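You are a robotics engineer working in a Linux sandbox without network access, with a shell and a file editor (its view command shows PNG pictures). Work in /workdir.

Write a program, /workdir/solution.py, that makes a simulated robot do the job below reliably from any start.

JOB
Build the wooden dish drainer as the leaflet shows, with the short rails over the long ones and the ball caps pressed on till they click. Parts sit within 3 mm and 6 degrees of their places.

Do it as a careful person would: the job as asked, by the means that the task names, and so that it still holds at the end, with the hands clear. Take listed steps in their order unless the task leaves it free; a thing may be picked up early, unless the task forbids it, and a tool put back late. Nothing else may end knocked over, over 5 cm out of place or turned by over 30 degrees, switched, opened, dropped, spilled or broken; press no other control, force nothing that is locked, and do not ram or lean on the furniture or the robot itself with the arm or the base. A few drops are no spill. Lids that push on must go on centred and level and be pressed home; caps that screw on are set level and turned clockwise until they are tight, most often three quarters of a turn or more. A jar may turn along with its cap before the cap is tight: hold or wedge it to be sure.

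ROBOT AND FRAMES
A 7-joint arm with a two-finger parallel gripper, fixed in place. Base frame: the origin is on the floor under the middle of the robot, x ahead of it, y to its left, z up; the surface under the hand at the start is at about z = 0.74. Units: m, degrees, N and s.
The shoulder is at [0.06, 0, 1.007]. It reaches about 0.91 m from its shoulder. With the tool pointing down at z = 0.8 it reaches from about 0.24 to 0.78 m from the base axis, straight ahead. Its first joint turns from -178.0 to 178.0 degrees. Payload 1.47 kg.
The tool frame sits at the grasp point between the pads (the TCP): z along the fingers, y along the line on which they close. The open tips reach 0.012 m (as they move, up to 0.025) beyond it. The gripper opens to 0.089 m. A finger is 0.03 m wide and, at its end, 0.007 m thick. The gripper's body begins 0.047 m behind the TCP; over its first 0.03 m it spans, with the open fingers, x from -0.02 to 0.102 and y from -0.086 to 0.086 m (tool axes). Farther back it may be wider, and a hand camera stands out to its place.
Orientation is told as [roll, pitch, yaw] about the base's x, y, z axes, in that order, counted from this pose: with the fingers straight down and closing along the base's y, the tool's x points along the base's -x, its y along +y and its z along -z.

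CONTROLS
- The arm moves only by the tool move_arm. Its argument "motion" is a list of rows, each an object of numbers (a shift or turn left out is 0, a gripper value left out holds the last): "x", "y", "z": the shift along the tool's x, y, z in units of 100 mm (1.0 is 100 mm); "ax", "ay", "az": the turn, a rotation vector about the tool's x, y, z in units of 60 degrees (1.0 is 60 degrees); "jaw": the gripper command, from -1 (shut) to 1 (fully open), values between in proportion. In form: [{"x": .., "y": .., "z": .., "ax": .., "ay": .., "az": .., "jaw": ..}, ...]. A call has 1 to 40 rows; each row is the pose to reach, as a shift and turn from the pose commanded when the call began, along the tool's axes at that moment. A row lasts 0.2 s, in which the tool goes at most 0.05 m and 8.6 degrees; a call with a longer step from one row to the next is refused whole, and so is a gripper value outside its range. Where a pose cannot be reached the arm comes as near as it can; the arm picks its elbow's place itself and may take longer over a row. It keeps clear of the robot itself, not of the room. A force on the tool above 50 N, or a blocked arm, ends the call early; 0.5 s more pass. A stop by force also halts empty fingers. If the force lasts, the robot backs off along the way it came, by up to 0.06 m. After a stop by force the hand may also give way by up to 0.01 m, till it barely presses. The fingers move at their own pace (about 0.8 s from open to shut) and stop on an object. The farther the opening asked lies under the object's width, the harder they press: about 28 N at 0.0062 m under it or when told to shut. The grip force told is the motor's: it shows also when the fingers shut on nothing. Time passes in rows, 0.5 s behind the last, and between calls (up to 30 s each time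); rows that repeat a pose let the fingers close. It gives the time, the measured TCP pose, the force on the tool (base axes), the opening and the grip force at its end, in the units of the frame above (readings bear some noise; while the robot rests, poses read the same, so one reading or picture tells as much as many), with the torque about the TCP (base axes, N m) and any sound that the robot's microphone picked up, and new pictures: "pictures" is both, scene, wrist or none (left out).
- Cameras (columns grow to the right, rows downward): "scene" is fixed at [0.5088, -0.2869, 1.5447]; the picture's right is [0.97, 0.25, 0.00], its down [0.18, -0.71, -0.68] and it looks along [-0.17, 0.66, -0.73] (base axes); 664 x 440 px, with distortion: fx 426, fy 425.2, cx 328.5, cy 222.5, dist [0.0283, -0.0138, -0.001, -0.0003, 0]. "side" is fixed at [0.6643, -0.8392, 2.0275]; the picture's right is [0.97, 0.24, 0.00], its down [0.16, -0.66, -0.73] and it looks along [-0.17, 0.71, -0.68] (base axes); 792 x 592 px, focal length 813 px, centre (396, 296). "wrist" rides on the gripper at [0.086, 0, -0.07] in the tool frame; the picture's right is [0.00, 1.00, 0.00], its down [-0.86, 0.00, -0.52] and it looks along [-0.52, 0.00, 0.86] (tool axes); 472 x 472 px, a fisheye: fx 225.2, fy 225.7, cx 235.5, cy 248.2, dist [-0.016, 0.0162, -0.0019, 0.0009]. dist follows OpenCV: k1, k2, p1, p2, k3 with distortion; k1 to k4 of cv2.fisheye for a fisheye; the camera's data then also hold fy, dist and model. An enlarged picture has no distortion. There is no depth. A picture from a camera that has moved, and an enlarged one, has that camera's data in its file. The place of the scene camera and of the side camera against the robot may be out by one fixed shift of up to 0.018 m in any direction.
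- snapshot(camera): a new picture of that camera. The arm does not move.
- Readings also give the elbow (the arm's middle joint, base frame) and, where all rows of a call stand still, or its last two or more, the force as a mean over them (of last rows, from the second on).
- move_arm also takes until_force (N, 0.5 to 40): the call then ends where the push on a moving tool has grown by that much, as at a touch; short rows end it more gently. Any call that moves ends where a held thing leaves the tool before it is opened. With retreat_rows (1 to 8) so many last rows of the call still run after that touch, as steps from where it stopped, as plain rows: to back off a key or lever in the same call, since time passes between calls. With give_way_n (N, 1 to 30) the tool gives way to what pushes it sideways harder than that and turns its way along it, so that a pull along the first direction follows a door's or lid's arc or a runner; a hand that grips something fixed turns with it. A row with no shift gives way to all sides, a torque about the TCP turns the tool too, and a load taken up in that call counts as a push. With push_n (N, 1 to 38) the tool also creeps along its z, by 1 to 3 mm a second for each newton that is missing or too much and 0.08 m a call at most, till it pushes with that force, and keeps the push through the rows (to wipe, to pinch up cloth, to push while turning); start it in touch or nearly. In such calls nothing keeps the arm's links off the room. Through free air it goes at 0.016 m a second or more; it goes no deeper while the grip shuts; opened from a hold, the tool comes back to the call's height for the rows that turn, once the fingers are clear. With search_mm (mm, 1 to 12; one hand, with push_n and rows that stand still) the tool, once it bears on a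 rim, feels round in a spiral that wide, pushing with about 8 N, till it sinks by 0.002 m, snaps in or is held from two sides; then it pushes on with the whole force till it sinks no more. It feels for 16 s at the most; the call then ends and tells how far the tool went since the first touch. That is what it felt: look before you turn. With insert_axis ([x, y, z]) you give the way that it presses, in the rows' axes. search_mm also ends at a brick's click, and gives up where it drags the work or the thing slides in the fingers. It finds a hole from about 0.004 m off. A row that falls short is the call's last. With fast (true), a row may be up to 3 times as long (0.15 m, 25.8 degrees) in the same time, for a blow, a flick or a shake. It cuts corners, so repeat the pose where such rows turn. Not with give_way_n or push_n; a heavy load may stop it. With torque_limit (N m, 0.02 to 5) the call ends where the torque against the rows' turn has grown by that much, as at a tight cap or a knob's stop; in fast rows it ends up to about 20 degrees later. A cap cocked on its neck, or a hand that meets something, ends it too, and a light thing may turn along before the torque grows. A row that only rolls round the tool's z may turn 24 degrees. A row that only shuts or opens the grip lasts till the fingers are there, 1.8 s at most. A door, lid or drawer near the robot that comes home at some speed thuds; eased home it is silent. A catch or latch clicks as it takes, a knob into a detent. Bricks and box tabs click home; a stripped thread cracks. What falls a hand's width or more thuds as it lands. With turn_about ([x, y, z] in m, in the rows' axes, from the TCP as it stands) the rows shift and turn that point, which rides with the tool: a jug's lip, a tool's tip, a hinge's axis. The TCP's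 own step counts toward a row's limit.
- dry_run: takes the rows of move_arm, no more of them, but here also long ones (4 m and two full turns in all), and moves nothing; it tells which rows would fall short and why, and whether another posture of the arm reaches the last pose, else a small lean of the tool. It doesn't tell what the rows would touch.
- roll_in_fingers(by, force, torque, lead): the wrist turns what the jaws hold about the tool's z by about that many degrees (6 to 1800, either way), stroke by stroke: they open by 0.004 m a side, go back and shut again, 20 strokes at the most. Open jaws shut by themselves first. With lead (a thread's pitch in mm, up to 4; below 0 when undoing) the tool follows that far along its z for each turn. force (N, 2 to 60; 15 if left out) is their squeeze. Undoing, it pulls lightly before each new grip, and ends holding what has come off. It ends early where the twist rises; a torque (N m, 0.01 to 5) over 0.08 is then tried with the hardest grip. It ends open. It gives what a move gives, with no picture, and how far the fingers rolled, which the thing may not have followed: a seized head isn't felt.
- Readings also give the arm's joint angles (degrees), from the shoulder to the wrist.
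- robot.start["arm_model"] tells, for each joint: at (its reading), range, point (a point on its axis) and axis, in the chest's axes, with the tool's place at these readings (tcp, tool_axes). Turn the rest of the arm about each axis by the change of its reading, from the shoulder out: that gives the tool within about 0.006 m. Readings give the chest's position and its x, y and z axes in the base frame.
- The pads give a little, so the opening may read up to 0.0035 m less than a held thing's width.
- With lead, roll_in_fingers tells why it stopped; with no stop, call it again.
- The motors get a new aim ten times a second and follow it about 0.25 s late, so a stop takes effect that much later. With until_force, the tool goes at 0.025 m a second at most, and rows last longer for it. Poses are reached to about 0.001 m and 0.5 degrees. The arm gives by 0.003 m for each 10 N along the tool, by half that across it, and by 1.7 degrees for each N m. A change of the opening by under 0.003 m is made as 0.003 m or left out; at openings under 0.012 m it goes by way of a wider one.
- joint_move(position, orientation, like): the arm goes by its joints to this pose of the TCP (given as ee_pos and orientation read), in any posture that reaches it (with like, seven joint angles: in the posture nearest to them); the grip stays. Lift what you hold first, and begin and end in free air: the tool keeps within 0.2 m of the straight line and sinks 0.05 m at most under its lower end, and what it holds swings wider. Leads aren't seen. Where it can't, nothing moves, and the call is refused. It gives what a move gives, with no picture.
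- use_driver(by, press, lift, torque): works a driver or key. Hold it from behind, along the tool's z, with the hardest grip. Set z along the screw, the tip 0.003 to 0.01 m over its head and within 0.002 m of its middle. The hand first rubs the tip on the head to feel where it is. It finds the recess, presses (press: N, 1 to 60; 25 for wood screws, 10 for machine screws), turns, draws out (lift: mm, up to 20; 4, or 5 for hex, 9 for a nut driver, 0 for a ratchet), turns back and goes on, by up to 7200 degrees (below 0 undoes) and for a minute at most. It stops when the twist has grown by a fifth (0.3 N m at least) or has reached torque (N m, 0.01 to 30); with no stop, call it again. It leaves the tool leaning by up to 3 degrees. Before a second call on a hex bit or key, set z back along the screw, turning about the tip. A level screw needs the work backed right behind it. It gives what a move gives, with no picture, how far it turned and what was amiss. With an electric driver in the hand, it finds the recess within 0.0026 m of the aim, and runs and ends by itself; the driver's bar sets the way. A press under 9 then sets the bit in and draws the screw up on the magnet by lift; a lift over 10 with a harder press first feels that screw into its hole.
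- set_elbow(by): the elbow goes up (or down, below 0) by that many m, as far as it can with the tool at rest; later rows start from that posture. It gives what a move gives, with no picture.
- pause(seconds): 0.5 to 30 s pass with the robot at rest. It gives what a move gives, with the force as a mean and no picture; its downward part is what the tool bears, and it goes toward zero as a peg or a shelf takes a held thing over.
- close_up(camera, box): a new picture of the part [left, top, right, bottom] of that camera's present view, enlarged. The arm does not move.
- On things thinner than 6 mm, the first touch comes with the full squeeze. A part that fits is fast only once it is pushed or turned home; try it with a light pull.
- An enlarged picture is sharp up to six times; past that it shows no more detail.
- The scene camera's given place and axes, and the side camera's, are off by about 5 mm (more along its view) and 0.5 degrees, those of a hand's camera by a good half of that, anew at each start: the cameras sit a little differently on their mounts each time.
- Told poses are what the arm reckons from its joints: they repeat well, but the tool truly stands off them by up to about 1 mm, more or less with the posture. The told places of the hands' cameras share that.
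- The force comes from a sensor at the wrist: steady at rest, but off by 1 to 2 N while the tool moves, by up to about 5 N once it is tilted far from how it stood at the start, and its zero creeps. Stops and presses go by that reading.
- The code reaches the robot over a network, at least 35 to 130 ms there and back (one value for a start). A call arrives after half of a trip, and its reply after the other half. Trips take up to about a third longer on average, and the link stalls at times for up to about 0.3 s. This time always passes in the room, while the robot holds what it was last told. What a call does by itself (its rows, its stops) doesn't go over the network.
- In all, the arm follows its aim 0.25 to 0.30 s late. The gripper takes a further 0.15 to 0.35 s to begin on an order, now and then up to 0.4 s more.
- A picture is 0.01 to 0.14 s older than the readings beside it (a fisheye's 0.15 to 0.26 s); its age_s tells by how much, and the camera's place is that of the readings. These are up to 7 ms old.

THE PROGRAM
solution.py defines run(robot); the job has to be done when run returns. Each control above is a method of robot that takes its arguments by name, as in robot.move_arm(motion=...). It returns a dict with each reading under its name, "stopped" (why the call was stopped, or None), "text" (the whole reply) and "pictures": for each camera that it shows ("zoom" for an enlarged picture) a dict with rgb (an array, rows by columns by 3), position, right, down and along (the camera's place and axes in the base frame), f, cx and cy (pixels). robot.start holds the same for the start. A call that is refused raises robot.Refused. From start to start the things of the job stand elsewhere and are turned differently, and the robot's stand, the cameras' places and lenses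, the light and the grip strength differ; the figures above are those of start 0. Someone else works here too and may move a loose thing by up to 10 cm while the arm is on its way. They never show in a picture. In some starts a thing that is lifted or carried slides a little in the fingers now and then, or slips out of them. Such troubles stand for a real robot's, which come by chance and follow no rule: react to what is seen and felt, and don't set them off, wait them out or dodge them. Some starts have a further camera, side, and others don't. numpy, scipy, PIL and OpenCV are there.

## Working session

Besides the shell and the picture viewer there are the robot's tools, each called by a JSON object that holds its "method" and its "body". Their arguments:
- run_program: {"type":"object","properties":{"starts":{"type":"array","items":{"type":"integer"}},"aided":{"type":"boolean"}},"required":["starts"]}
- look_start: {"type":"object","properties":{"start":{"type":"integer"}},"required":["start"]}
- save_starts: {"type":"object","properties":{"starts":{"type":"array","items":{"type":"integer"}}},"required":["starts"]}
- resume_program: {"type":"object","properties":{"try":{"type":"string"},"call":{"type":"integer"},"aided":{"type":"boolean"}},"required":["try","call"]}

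Start 0 reads:
time_s: 0.0
ee_pos: [-0.0029, 0.4726, 0.9862]
orientation: [-0.1, -0.1, 0.0]
wrist_force: [0.0, 0.0, 0.0]
wrist_torque: [0.0, 0.0, 0.0]
finger_gap: 0.0887
finger_force: 0.1
joint angles: [97.7, 0.7, 0.0, 112.9, -0.1, 66.5, -82.3]
elbow: [0.0529, 0.0562, 1.299]
chest position: [0.0001, -0.0, 1.007]
chest axes: [[1.0, -0.0002, 0.0], [0.0002, 1.0, 0.0], [0.0, 0.0, 1.0]]
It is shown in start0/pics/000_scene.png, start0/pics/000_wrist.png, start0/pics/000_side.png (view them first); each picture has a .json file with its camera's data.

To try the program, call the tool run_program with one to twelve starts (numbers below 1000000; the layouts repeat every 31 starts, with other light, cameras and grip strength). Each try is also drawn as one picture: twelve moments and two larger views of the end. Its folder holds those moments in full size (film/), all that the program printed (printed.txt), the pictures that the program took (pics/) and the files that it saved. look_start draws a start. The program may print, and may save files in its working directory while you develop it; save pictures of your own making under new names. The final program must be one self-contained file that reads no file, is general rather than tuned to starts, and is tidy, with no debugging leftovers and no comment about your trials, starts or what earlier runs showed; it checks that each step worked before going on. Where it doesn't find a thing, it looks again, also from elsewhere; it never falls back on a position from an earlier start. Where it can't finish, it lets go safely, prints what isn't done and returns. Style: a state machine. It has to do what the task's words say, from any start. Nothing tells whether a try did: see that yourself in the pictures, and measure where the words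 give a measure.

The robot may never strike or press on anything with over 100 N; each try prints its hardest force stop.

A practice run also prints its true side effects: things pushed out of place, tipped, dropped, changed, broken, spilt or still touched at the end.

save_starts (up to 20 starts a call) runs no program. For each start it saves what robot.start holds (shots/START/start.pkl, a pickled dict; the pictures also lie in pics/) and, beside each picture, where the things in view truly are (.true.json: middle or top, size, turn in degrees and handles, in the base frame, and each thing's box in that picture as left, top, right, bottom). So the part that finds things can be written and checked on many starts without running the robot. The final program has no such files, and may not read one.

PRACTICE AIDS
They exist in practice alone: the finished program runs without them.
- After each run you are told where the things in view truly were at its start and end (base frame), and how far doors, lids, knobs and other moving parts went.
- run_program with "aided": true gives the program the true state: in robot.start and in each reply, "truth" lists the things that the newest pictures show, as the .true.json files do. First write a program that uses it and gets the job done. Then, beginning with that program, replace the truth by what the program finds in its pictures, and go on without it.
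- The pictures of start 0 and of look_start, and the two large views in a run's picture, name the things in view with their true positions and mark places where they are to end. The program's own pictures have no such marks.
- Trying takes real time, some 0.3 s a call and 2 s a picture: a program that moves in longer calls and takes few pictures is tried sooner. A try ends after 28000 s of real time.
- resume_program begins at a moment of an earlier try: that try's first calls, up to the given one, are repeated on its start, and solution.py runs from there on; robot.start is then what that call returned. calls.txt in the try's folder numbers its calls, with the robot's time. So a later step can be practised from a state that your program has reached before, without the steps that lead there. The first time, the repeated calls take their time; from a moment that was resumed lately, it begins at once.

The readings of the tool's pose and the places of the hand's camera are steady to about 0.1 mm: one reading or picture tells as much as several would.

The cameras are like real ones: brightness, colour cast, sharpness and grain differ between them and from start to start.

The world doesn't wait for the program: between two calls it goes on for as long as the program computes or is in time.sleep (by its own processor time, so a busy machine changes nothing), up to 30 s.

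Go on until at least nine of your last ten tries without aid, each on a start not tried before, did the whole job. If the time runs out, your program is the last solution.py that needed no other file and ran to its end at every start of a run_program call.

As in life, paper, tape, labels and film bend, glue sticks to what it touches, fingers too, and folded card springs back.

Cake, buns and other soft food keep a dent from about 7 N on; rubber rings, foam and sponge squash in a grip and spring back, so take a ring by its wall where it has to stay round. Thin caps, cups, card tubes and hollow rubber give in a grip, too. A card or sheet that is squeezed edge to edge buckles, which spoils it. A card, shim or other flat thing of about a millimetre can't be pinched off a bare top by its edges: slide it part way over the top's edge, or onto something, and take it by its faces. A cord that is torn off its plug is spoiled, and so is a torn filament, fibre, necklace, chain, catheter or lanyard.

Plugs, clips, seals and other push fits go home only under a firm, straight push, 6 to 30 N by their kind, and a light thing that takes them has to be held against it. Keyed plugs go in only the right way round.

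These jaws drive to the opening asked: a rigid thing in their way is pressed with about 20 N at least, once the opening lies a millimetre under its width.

```bash
cd /workdir; ls -laR . | head -50; for f in start0/pics/*.json; do echo $f; cat $f; echo; done; nproc; free -g; python3 -c "import cv2, numpy, scipy; print(cv2.__version__, numpy.__version__, scipy.__version__)"
```

```text
.:
total 16
drwxr-xr-x  4 agent agent 4096 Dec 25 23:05 .
drwxr-xr-x 22 root  root  4096 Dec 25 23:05 ..
drwxr-xr-x  2 agent agent 4096 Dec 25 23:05 pics
drwxr-xr-x  3 agent agent 4096 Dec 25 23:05 start0

./pics:
total 8
drwxr-xr-x 2 agent agent 4096 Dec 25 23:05 .
drwxr-xr-x 4 agent agent 4096 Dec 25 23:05 ..

./start0:
total 12
drwxr-xr-x 3 agent agent 4096 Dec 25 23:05 .
drwxr-xr-x 4 agent agent 4096 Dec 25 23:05 ..
drwxr-xr-x 2 agent agent 4096 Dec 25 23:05 pics

./start0/pics:
total 1544
drwxr-xr-x 2 agent agent   4096 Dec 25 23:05 .
drwxr-xr-x 3 agent agent   4096 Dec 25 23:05 ..
-rw-r--r-- 1 agent agent    276 Jan  1  1970 000_scene.json
-rw-r--r-- 1 agent agent 444886 Jan  1  1970 000_scene.png
-rw-r--r-- 1 agent agent    197 Jan  1  1970 000_side.json
-rw-r--r-- 1 agent agent 804221 Jan  1  1970 000_side.png
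-rw-r--r-- 1 agent agent    271 Jan  1  1970 000_wrist.json
-rw-r--r-- 1 agent agent 303923 Jan  1  1970 000_wrist.png
start0/pics/000_scene.json
{"position": [0.5088, -0.2869, 1.5447], "right": [0.9689, 0.2475, 0.0], "down": [0.1809, -0.7079, -0.6827], "along": [-0.169, 0.6615, -0.7307], "f": 426.0, "cx": 328.5, "cy": 222.5, "fy": 425.2, "dist": [0.0283, -0.0138, -0.001, -0.0003, 0], "model": "radial", "age_s": 0.079}
start0/pics/000_side.json
{"position": [0.6643, -0.8392, 2.0275], "right": [0.9717, 0.2362, 0.0], "down": [0.161, -0.6622, -0.7318], "along": [-0.1729, 0.7111, -0.6815], "f": 813.3, "cx": 396.0, "cy": 296.0, "age_s": 0.106}
start0/pics/000_wrist.json
{"position": [-0.0888, 0.4727, 1.0559], "right": [0.0012, 1.0, -0.0024], "down": [0.8547, 0.0002, 0.519], "along": [0.519, -0.0027, -0.8547], "f": 225.2, "cx": 235.5, "cy": 248.2, "fy": 225.7, "dist": [-0.016, 0.0162, -0.0019, 0.0009], "model": "fisheye", "age_s": 0.194}
2
               total        used        free      shared  buff/cache   available
Mem:               3           0           3           0           0           3
Swap:              0           0           0
4.12.0 2.3.5 1.16.1
```

View /workdir/start0/pics/000_scene.png

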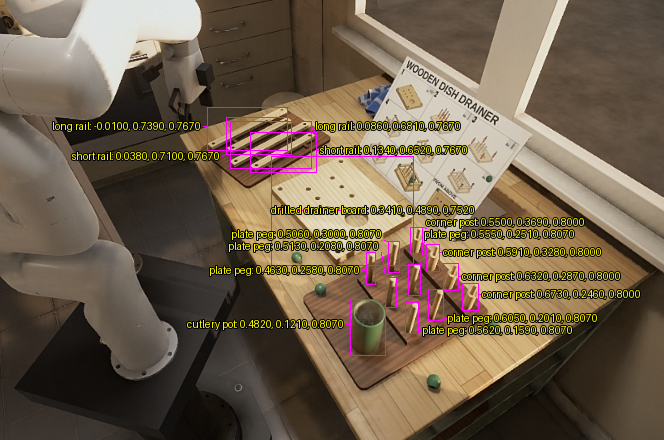

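View /workdir/start0/pics/000_wrist.png

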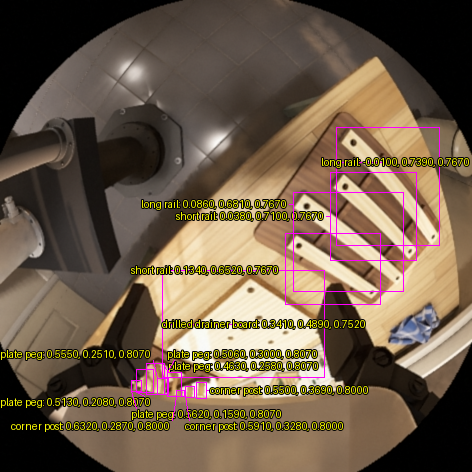

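View /workdir/start0/pics/000_side.png

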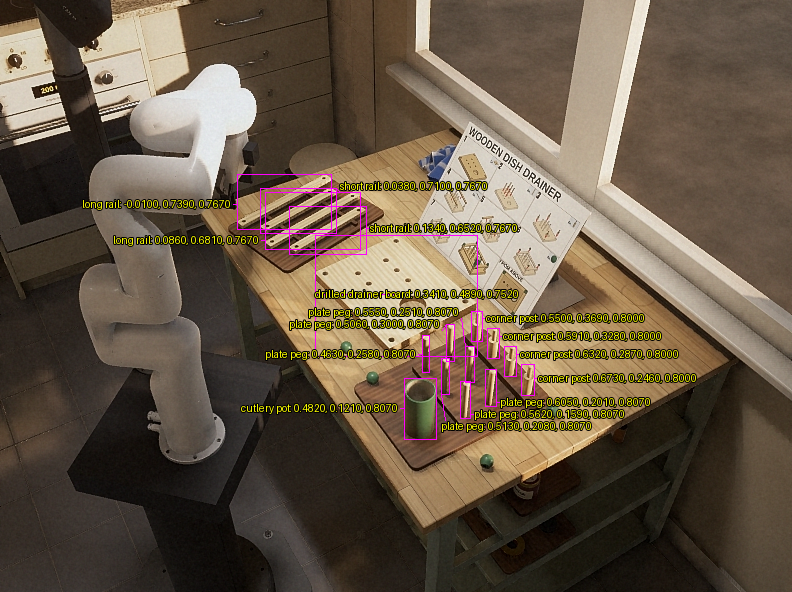

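{"method": "save_starts", "body": {"starts": [0,1,2,3,4,5,6,7,8,9,10,11]}}

```text
shots/0: start.pkl, pics/000_scene.true.json, pics/000_wrist.true.json, pics/000_side.true.json
shots/1: start.pkl, pics/000_scene.true.json, pics/000_wrist.true.json, pics/000_side.true.json
shots/2: start.pkl, pics/000_scene.true.json, pics/000_wrist.true.json, pics/000_side.true.json
shots/3: start.pkl, pics/000_scene.true.json, pics/000_wrist.true.json, pics/000_side.true.json
shots/4: start.pkl, pics/000_scene.true.json, pics/000_wrist.true.json, pics/000_side.true.json
shots/5: start.pkl, pics/000_scene.true.json, pics/000_wrist.true.json, pics/000_side.true.json
shots/6: start.pkl, pics/000_scene.true.json, pics/000_wrist.true.json, pics/000_side.true.json
shots/7: start.pkl, pics/000_scene.true.json, pics/000_wrist.true.json, pics/000_side.true.json
shots/8: start.pkl, pics/000_scene.true.json, pics/000_wrist.true.json, pics/000_side.true.json
shots/9: start.pkl, pics/000_scene.true.json, pics/000_wrist.true.json, pics/000_side.true.json
shots/10: start.pkl, pics/000_scene.true.json, pics/000_wrist.true.json, pics/000_side.true.json
shots/11: start.pkl, pics/000_scene.true.json, pics/000_wrist.true.json, pics/000_side.true.json
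```

```bash
cd /workdir; ls -la shots/0 shots/0/pics; cat shots/0/pics/000_side.true.json; echo; python3 -c "
import pickle
s=pickle.load(open('shots/0/start.pkl','rb'))
for k,v in s.items():
    if k=='pictures':
        for c,p in v.items():
            print(c,{kk:(vv.shape if hasattr(vv,'shape') and kk=='rgb' else vv) for kk,vv in p.items()})
    else: print(k,v)
"
```

```text
shots/0:
total 2900
drwxr-xr-x  3 agent agent    4096 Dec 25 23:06 .
drwxr-xr-x 14 agent agent    4096 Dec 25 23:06 ..
drwxr-xr-x  2 agent agent    4096 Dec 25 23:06 pics
-rw-r--r--  1 agent agent 2954704 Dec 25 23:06 start.pkl

shots/0/pics:
total 1536
drwxr-xr-x 2 agent agent   4096 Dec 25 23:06 .
drwxr-xr-x 3 agent agent   4096 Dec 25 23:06 ..
-rw-r--r-- 1 agent agent    276 Jan  1  1970 000_scene.json
-rw-r--r-- 1 agent agent 432446 Jan  1  1970 000_scene.png
-rw-r--r-- 1 agent agent   2748 Jan  1  1970 000_scene.true.json
-rw-r--r-- 1 agent agent    197 Jan  1  1970 000_side.json
-rw-r--r-- 1 agent agent 807709 Jan  1  1970 000_side.png
-rw-r--r-- 1 agent agent   2748 Jan  1  1970 000_side.true.json
-rw-r--r-- 1 agent agent    271 Jan  1  1970 000_wrist.json
-rw-r--r-- 1 agent agent 291676 Jan  1  1970 000_wrist.png
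-rw-r--r-- 1 agent agent   2661 Jan  1  1970 000_wrist.true.json
{"time_s": 0.0, "things": [{"name": "drilled drainer board", "centre": [0.341, 0.489, 0.752], "size": [0.3, 0.24, 0.024], "yaw": -40.0, "tilt": 0, "foot_top_z": [0.74, 0.764], "box": [315, 235, 477, 356]}, {"name": "plate peg", "centre": [0.463, 0.258, 0.807], "size": [0.012, 0.012, 0.11], "yaw": -45.0, "tilt": 0, "foot_top_z": [0.752, 0.862], "box": [422, 335, 429, 372]}, {"name": "plate peg", "centre": [0.513, 0.208, 0.807], "size": [0.012, 0.012, 0.11], "yaw": -45.0, "tilt": 0, "foot_top_z": [0.752, 0.862], "box": [441, 358, 449, 394]}, {"name": "plate peg", "centre": [0.562, 0.159, 0.807], "size": [0.012, 0.012, 0.11], "yaw": -45.0, "tilt": 0, "foot_top_z": [0.752, 0.862], "box": [460, 381, 470, 418]}, {"name": "plate peg", "centre": [0.506, 0.3, 0.807], "size": [0.012, 0.012, 0.11], "yaw": -45.0, "tilt": 0, "foot_top_z": [0.752, 0.862], "box": [446, 324, 454, 361]}, {"name": "plate peg", "centre": [0.555, 0.251, 0.807], "size": [0.012, 0.012, 0.11], "yaw": -45.0, "tilt": 0, "foot_top_z": [0.752, 0.862], "box": [465, 346, 474, 382]}, {"name": "plate peg", "centre": [0.605, 0.201, 0.807], "size": [0.012, 0.012, 0.11], "yaw": -45.0, "tilt": 0, "foot_top_z": [0.752, 0.862], "box": [485, 369, 496, 406]}, {"name": "corner post", "centre": [0.55, 0.369, 0.8], "size": [0.02, 0.02, 0.093], "yaw": -45.0, "tilt": 0, "foot_top_z": [0.754, 0.847], "box": [471, 311, 482, 341]}, {"name": "corner post", "centre": [0.591, 0.328, 0.8], "size": [0.02, 0.02, 0.093], "yaw": -45.0, "tilt": 0, "foot_top_z": [0.754, 0.847], "box": [487, 328, 499, 358]}, {"name": "corner post", "centre": [0.632, 0.287, 0.8], "size": [0.02, 0.02, 0.093], "yaw": -45.0, "tilt": 0, "foot_top_z": [0.754, 0.847], "box": [504, 346, 516, 376]}, {"name":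 "corner post", "centre": [0.673, 0.246, 0.8], "size": [0.02, 0.02, 0.093], "yaw": -45.0, "tilt": 0, "foot_top_z": [0.754, 0.847], "box": [521, 364, 534, 395]}, {"name": "long rail", "centre": [-0.01, 0.739, 0.767], "size": [0.292, 0.024, 0.01], "yaw": 59.0, "tilt": 0, "foot_top_z": [0.762, 0.772], "box": [237, 174, 331, 229]}, {"name": "short rail", "centre": [0.038, 0.71, 0.767], "size": [0.232, 0.024, 0.01], "yaw": 59.0, "tilt": 0, "foot_top_z": [0.762, 0.772], "box": [260, 188, 336, 233]}, {"name": "long rail", "centre": [0.086, 0.681, 0.767], "size": [0.292, 0.024, 0.01], "yaw": 59.0, "tilt": 0, "foot_top_z": [0.762, 0.772], "box": [265, 192, 360, 249]}, {"name": "short rail", "centre": [0.134, 0.652, 0.767], "size": [0.232, 0.024, 0.01], "yaw": 59.0, "tilt": 0, "foot_top_z": [0.762, 0.772], "box": [289, 206, 366, 254]}, {"name": "cutlery pot", "centre": [0.482, 0.121, 0.807], "size": [0.059, 0.059, 0.11], "yaw": 156.0, "tilt": 0, "foot_top_z": [0.752, 0.862], "box": [404, 378, 436, 439]}]}
stopped None
text time_s: 0.0
ee_pos: [-0.0029, 0.4726, 0.9862]
orientation: [-0.1, -0.1, 0.0]
wrist_force: [0.0, 0.0, 0.0]
wrist_torque: [0.0, 0.0, 0.0]
finger_gap: 0.0887
finger_force: 0.1
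joint angles: [97.7, 0.7, 0.0, 112.9, -0.1, 66.5, -82.3]
elbow: [0.0529, 0.0562, 1.299]
chest position: [0.0001, -0.0, 1.007]
chest axes: [[1.0, -0.0002, 0.0], [0.0002, 1.0, 0.0], [0.0, 0.0, 1.0]]
time_s 0.0
ee_pos [-0.0029, 0.4726, 0.9862]
orientation [-0.1, -0.1, 0.0]
wrist_force [0.0, 0.0, 0.0]
wrist_torque [0.0, 0.0, 0.0]
finger_gap 0.0887
finger_force 0.1
joint angles [97.7, 0.7, 0.0, 112.9, -0.1, 66.5, -82.3]
elbow [0.0529, 0.0562, 1.299]
chest position [0.0001, -0.0, 1.007]
chest axes [[1.0, -0.0002, 0.0], [0.0002, 1.0, 0.0], [0.0, 0.0, 1.0]]
scene {'position': array([ 0.5088, -0.2869,  1.5447]), 'right': array([0.9689, 0.2475, 0.    ]), 'down': array([ 0.1809, -0.7079, -0.6827]), 'along': array([-0.169 ,  0.6615, -0.7307]), 'f': 426.0, 'cx': 328.5, 'cy': 222.5, 'fy': 425.2, 'dist': array([ 0.0283, -0.0138, -0.001 , -0.0003,  0.    ]), 'model': 'radial', 'age_s': 0.079, 'rgb': (440, 664, 3)}
wrist {'position': array([-0.0888,  0.4727,  1.0559]), 'right': array([ 0.0012,  1.    , -0.0024]), 'down': array([8.547e-01, 2.000e-04, 5.190e-01]), 'along': array([ 0.519 , -0.0027, -0.8547]), 'f': 225.2, 'cx': 235.5, 'cy': 248.2, 'fy': 225.7, 'dist': array([-0.016 ,  0.0162, -0.0019,  0.0009]), 'model': 'fisheye', 'age_s': 0.194, 'rgb': (472, 472, 3)}
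side {'position': array([ 0.6643, -0.8392,  2.0275]), 'right': array([0.9717, 0.2362, 0.    ]), 'down': array([ 0.161 , -0.6622, -0.7318]), 'along': array([-0.1729,  0.7111, -0.6815]), 'f': 813.3, 'cx': 396.0, 'cy': 296.0, 'age_s': 0.106, 'rgb': (592, 792, 3)}
arm_model {'at': [97.68, 0.72, -0.03, 112.9, -0.12, 66.47, -82.31], 'range': [[-175.0, 175.0], [-116.0, 118.0], [-175.0, 175.0], [-3.0, 181.0], [-175.0, 175.0], [-95.0, 178.0], [-175.0, 175.0]], 'point': [[0.06, 0.0, 0.0], [0.06, 0.0, 0.0], [0.0595, 0.0036, 0.293], [0.0525, 0.0557, 0.2923], [0.0066, 0.3975, 0.2261], [0.0066, 0.3975, 0.2261], [-0.0033, 0.4727, 0.129]], 'axis': [[0.0, 0.0, 1.0], [-0.991, -0.1336, 0.0], [-0.0017, 0.0124, 0.9999], [-0.9911, -0.1331, 0.0], [-0.1219, 0.9081, -0.4006], [-0.991, -0.1339, -0.002], [0.0021, -0.0012, -1.0]], 'slides': [False, False, False, False, False, False, False], 'tcp': [-0.003, 0.4725, -0.0208], 'tool_axes': [[-1.0, 0.0, -0.0021], [0.0, 1.0, -0.0012], [0.0021, -0.0012, -1.0]]}
```

View /workdir/shots/0/pics/000_side.png

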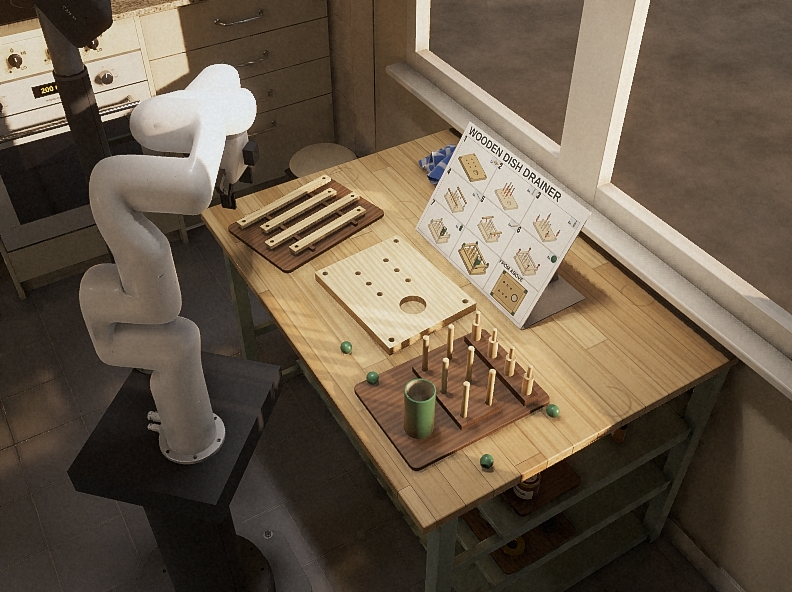

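```bash
cd /workdir; mkdir -p v; cat > mont.py <<'E'
import sys, cv2, numpy as np
def mont(files, out, cols=3, w=660):
    ims=[]
    for f in files:
        im=cv2.imread(f) if isinstance(f,str) else f
        h=int(im.shape[0]*w/im.shape[1]); ims.append(cv2.resize(im,(w,h),interpolation=cv2.INTER_AREA if w<im.shape[1] else cv2.INTER_CUBIC))
    H=max(i.shape[0] for i in ims)
    ims=[cv2.copyMakeBorder(i,0,H-i.shape[0],0,0,cv2.BORDER_CONSTANT) for i in ims]
    while len(ims)%cols: ims.append(np.zeros_like(ims[0]))
    cv2.imwrite(out,np.vstack([np.hstack(ims[i:i+cols]) for i in range(0,len(ims),cols)]))
if __name__=='__main__':
    mont(sys.argv[4:],sys.argv[1],int(sys.argv[2]),int(sys.argv[3]))
E
python3 mont.py v/m1.png 3 660 shots/{1,2,3,4,5,6}/pics/000_scene.png; python3 mont.py v/m2.png 3 660 shots/{7,8,9,10,11,0}/pics/000_scene.png
cat > solution.py <<'E'
def run(robot):
    r=robot.close_up(camera='side', box=[405,110,605,340])
    print(r['text'])
    p=r['pictures']['zoom']; print({k:(v.shape if k=='rgb' else v) for k,v in p.items()})
    r=robot.close_up(camera='scene', box=[355,50,535,240])
    p=r['pictures']['zoom']; print({k:(v.shape if k=='rgb' else v) for k,v in p.items()})
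    robot.close_up(camera='scene', box=[375,70,455,150])
    robot.close_up(camera='scene', box=[440,90,520,170])
    robot.close_up(camera='scene', box=[360,125,440,205])
    robot.close_up(camera='scene', box=[420,150,500,230])
    robot.close_up(camera='scene', box=[340,215,490,345])
    robot.close_up(camera='scene', box=[200,95,330,190])
    robot.close_up(camera='scene', box=[265,145,420,275])
    robot.close_up(camera='scene', box=[275,240,345,310])
E
```

```text
(no output)
```

View /workdir/v/m1.png

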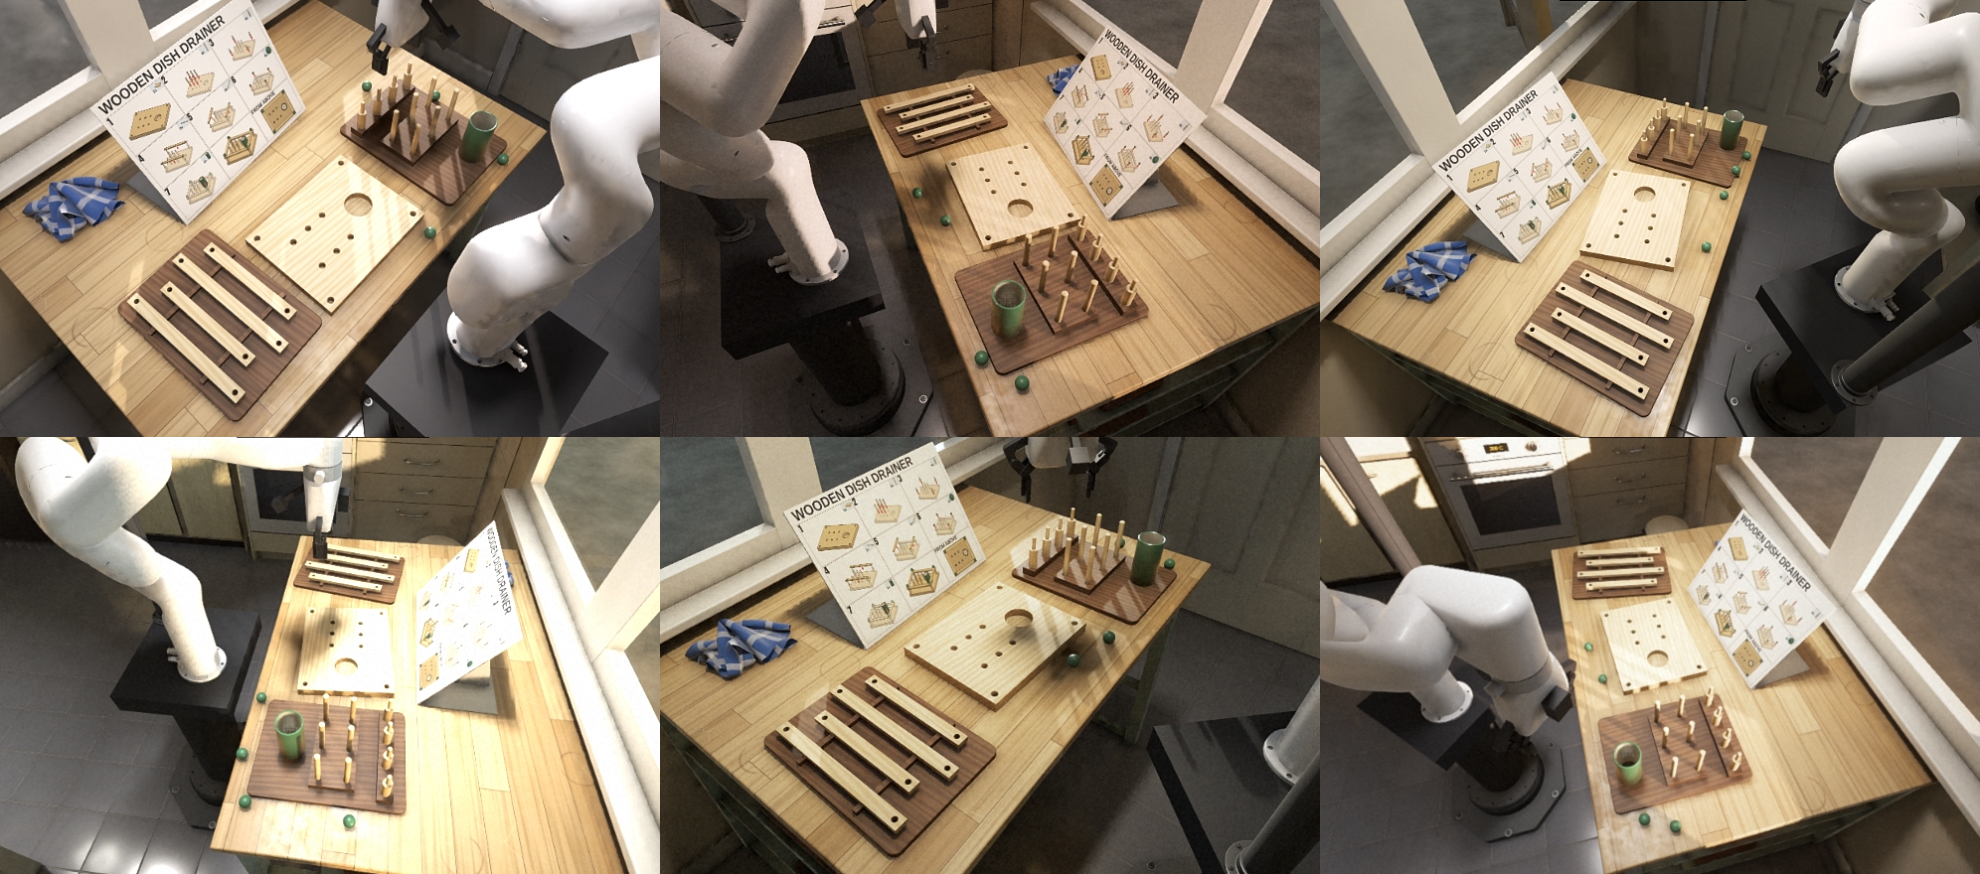

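View /workdir/v/m2.png

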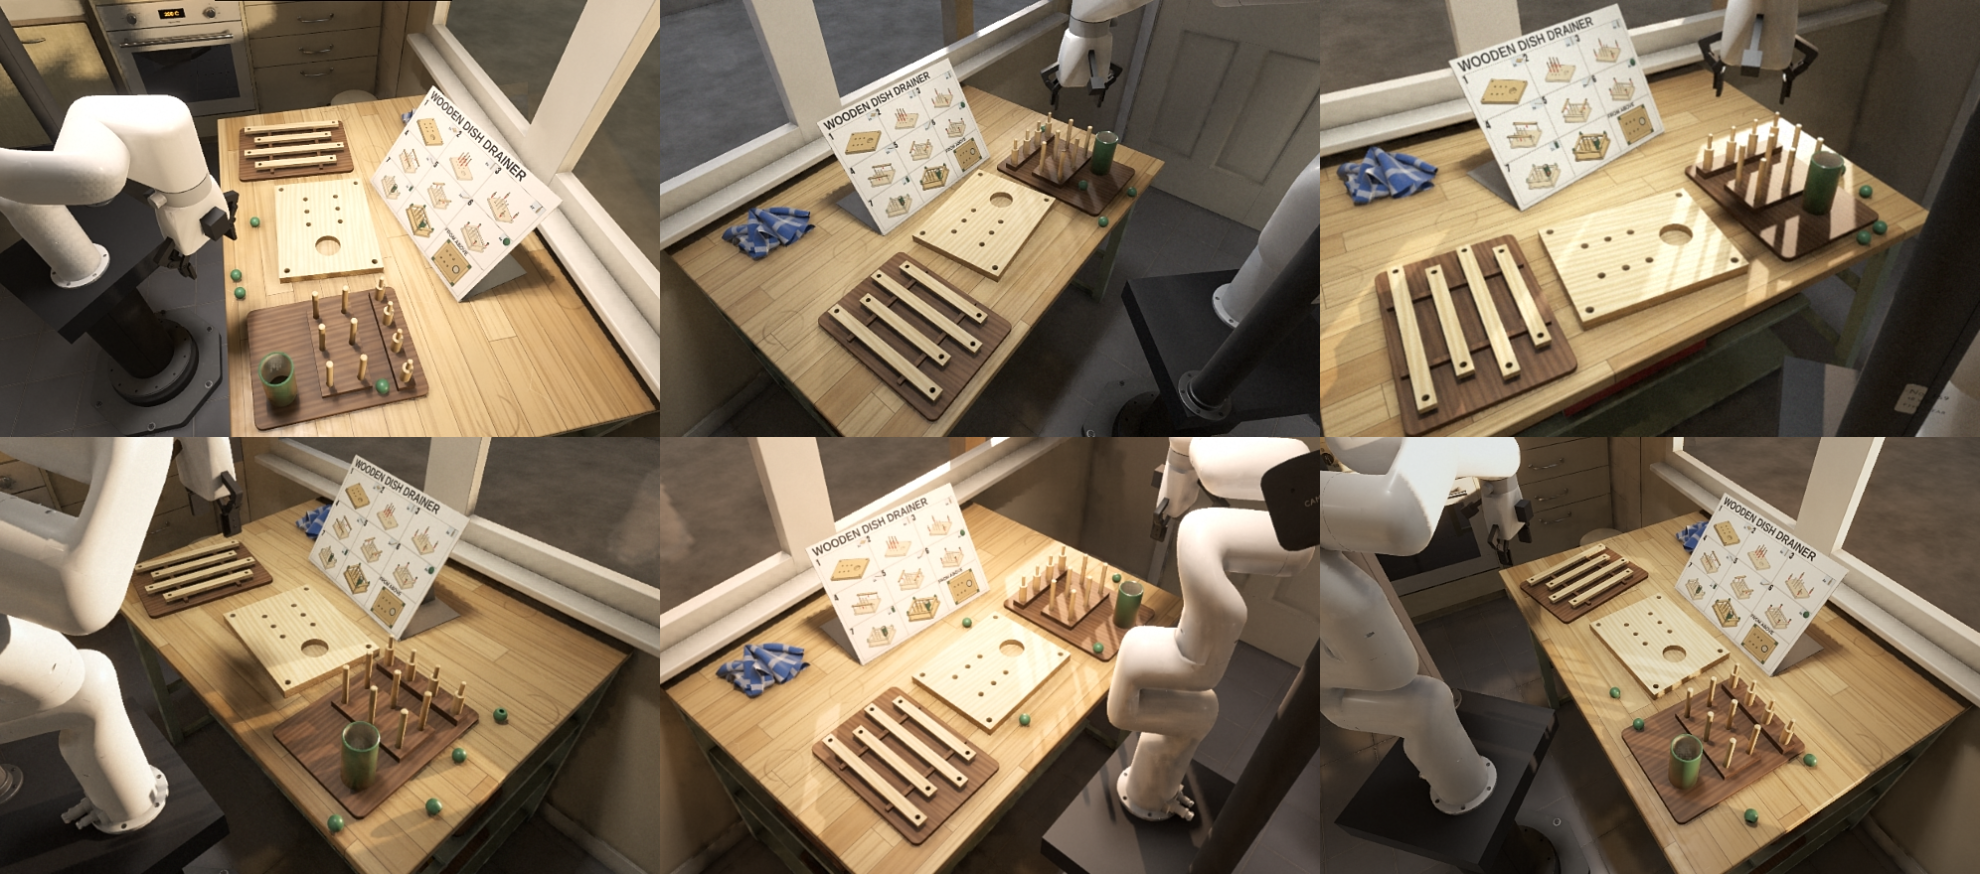

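{"method": "run_program", "body": {"starts": [0], "aided": true}}

```text
start 0: the program ran to its end; ended at 1 s after 10 calls; force stops 0; side effects: none; picture: runs/002_start0/film.png
truly, at the start (base frame, m): drilled drainer board middle [0.341, 0.489, 0.752], turned -40.0 degrees; plate peg middle [0.463, 0.258, 0.807], turned -45.0 degrees; plate peg middle [0.513, 0.208, 0.807], turned -45.0 degrees; plate peg middle [0.562, 0.159, 0.807], turned -45.0 degrees; plate peg middle [0.506, 0.3, 0.807], turned -45.0 degrees; plate peg middle [0.555, 0.251, 0.807], turned -45.0 degrees; plate peg middle [0.605, 0.201, 0.807], turned -45.0 degrees; corner post middle [0.55, 0.369, 0.8], turned -45.0 degrees; corner post middle [0.591, 0.328, 0.8], turned -45.0 degrees; corner post middle [0.632, 0.287, 0.8], turned -45.0 degrees; corner post middle [0.673, 0.246, 0.8], turned -45.0 degrees; long rail middle [-0.01, 0.739, 0.767], turned 59.0 degrees; short rail middle [0.038, 0.71, 0.767], turned 59.0 degrees; long rail middle [0.086, 0.681, 0.767], turned 59.0 degrees; short rail middle [0.134, 0.652, 0.767], turned 59.0 degrees; cutlery pot middle [0.482, 0.121, 0.807], turned 156.0 degrees
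truly, at the end (base frame, m): drilled drainer board middle [0.341, 0.489, 0.752], turned -40.0 degrees; plate peg middle [0.463, 0.258, 0.807], turned -45.0 degrees; plate peg middle [0.513, 0.208, 0.807], turned -45.0 degrees; plate peg middle [0.562, 0.159, 0.807], turned -45.0 degrees; plate peg middle [0.506, 0.3, 0.807], turned -45.0 degrees; plate peg middle [0.555, 0.251, 0.807], turned -45.0 degrees; plate peg middle [0.605, 0.201, 0.807], turned -45.0 degrees; corner post middle [0.55, 0.369, 0.8], turned -45.0 degrees; corner post middle [0.591, 0.328, 0.8], turned -45.0 degrees; corner post middle [0.632, 0.287, 0.8], turned -45.0 degrees; corner post middle [0.673, 0.246, 0.8], turned -45.0 degrees; long rail middle [-0.01, 0.739, 0.767], turned 59.0 degrees; short rail middle [0.038, 0.71, 0.767], turned 59.0 degrees; long rail middle [0.086, 0.681, 0.767], turned 59.0 degrees; short rail middle [0.134, 0.652, 0.767], turned 59.0 degrees; cutlery pot middle [0.482, 0.121, 0.807], turned 156.0 degrees
2.57 times; it has an f, cx and cy of its own
{'position': array([ 0.6643, -0.8392,  2.0275]), 'right': array([0.9717, 0.2362, 0.    ]), 'down': array([ 0.161 , -0.6622, -0.7318]), 'along': array([-0.1729,  0.7111, -0.6815]), 'f': 2093.2, 'cx': 115.4, 'cy': 478.7, 'age_s': 0.119, 'rgb': (592, 792, 3)}
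{'position': array([ 0.5088, -0.2869,  1.5447]), 'right': array([0.9689, 0.2475, 0.    ]), 'down': array([ 0.1809, -0.7079, -0.6827]), 'along': array([-0.169 ,  0.6615, -0.7307]), 'f': 991.0, 'cx': 62.3, 'cy': 399.7, 'age_s': 0.105, 'rgb': (441, 664, 3)}
```

```bash
cd /workdir; ls -R runs/002_start0 | head -60; cat runs/002_start0/calls.txt; cd runs/002_start0/pics; python3 ../../../mont.py ../../../v/m1.png 3 664 $(ls *zoom*.png | tail -9)
```

```text
runs/002_start0:
calls.txt
film
film.png
pics
printed.txt
solution.py

runs/002_start0/film:
00_0s.png
01_0s.png
02_0s.png
03_0s.png
04_0s.png
05_0s.png
06_1s.png
07_1s.png
08_1s.png
09_1s.png
10_1s.png
11_1s.png

runs/002_start0/pics:
000_scene.json
000_scene.png
000_side.json
000_side.png
000_wrist.json
000_wrist.png
001_zoom.json
001_zoom.png
002_zoom.json
002_zoom.png
003_zoom.json
003_zoom.png
004_zoom.json
004_zoom.png
005_zoom.json
005_zoom.png
006_zoom.json
006_zoom.png
007_zoom.json
007_zoom.png
008_zoom.json
008_zoom.png
009_zoom.json
009_zoom.png
010_zoom.json
010_zoom.png
1 0.1 s close_up
2 0.2 s close_up
3 0.2 s close_up
4 0.3 s close_up
5 0.4 s close_up
6 0.5 s close_up
7 0.5 s close_up
8 0.6 s close_up
9 0.7 s close_up
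10 0.7 s close_up
```

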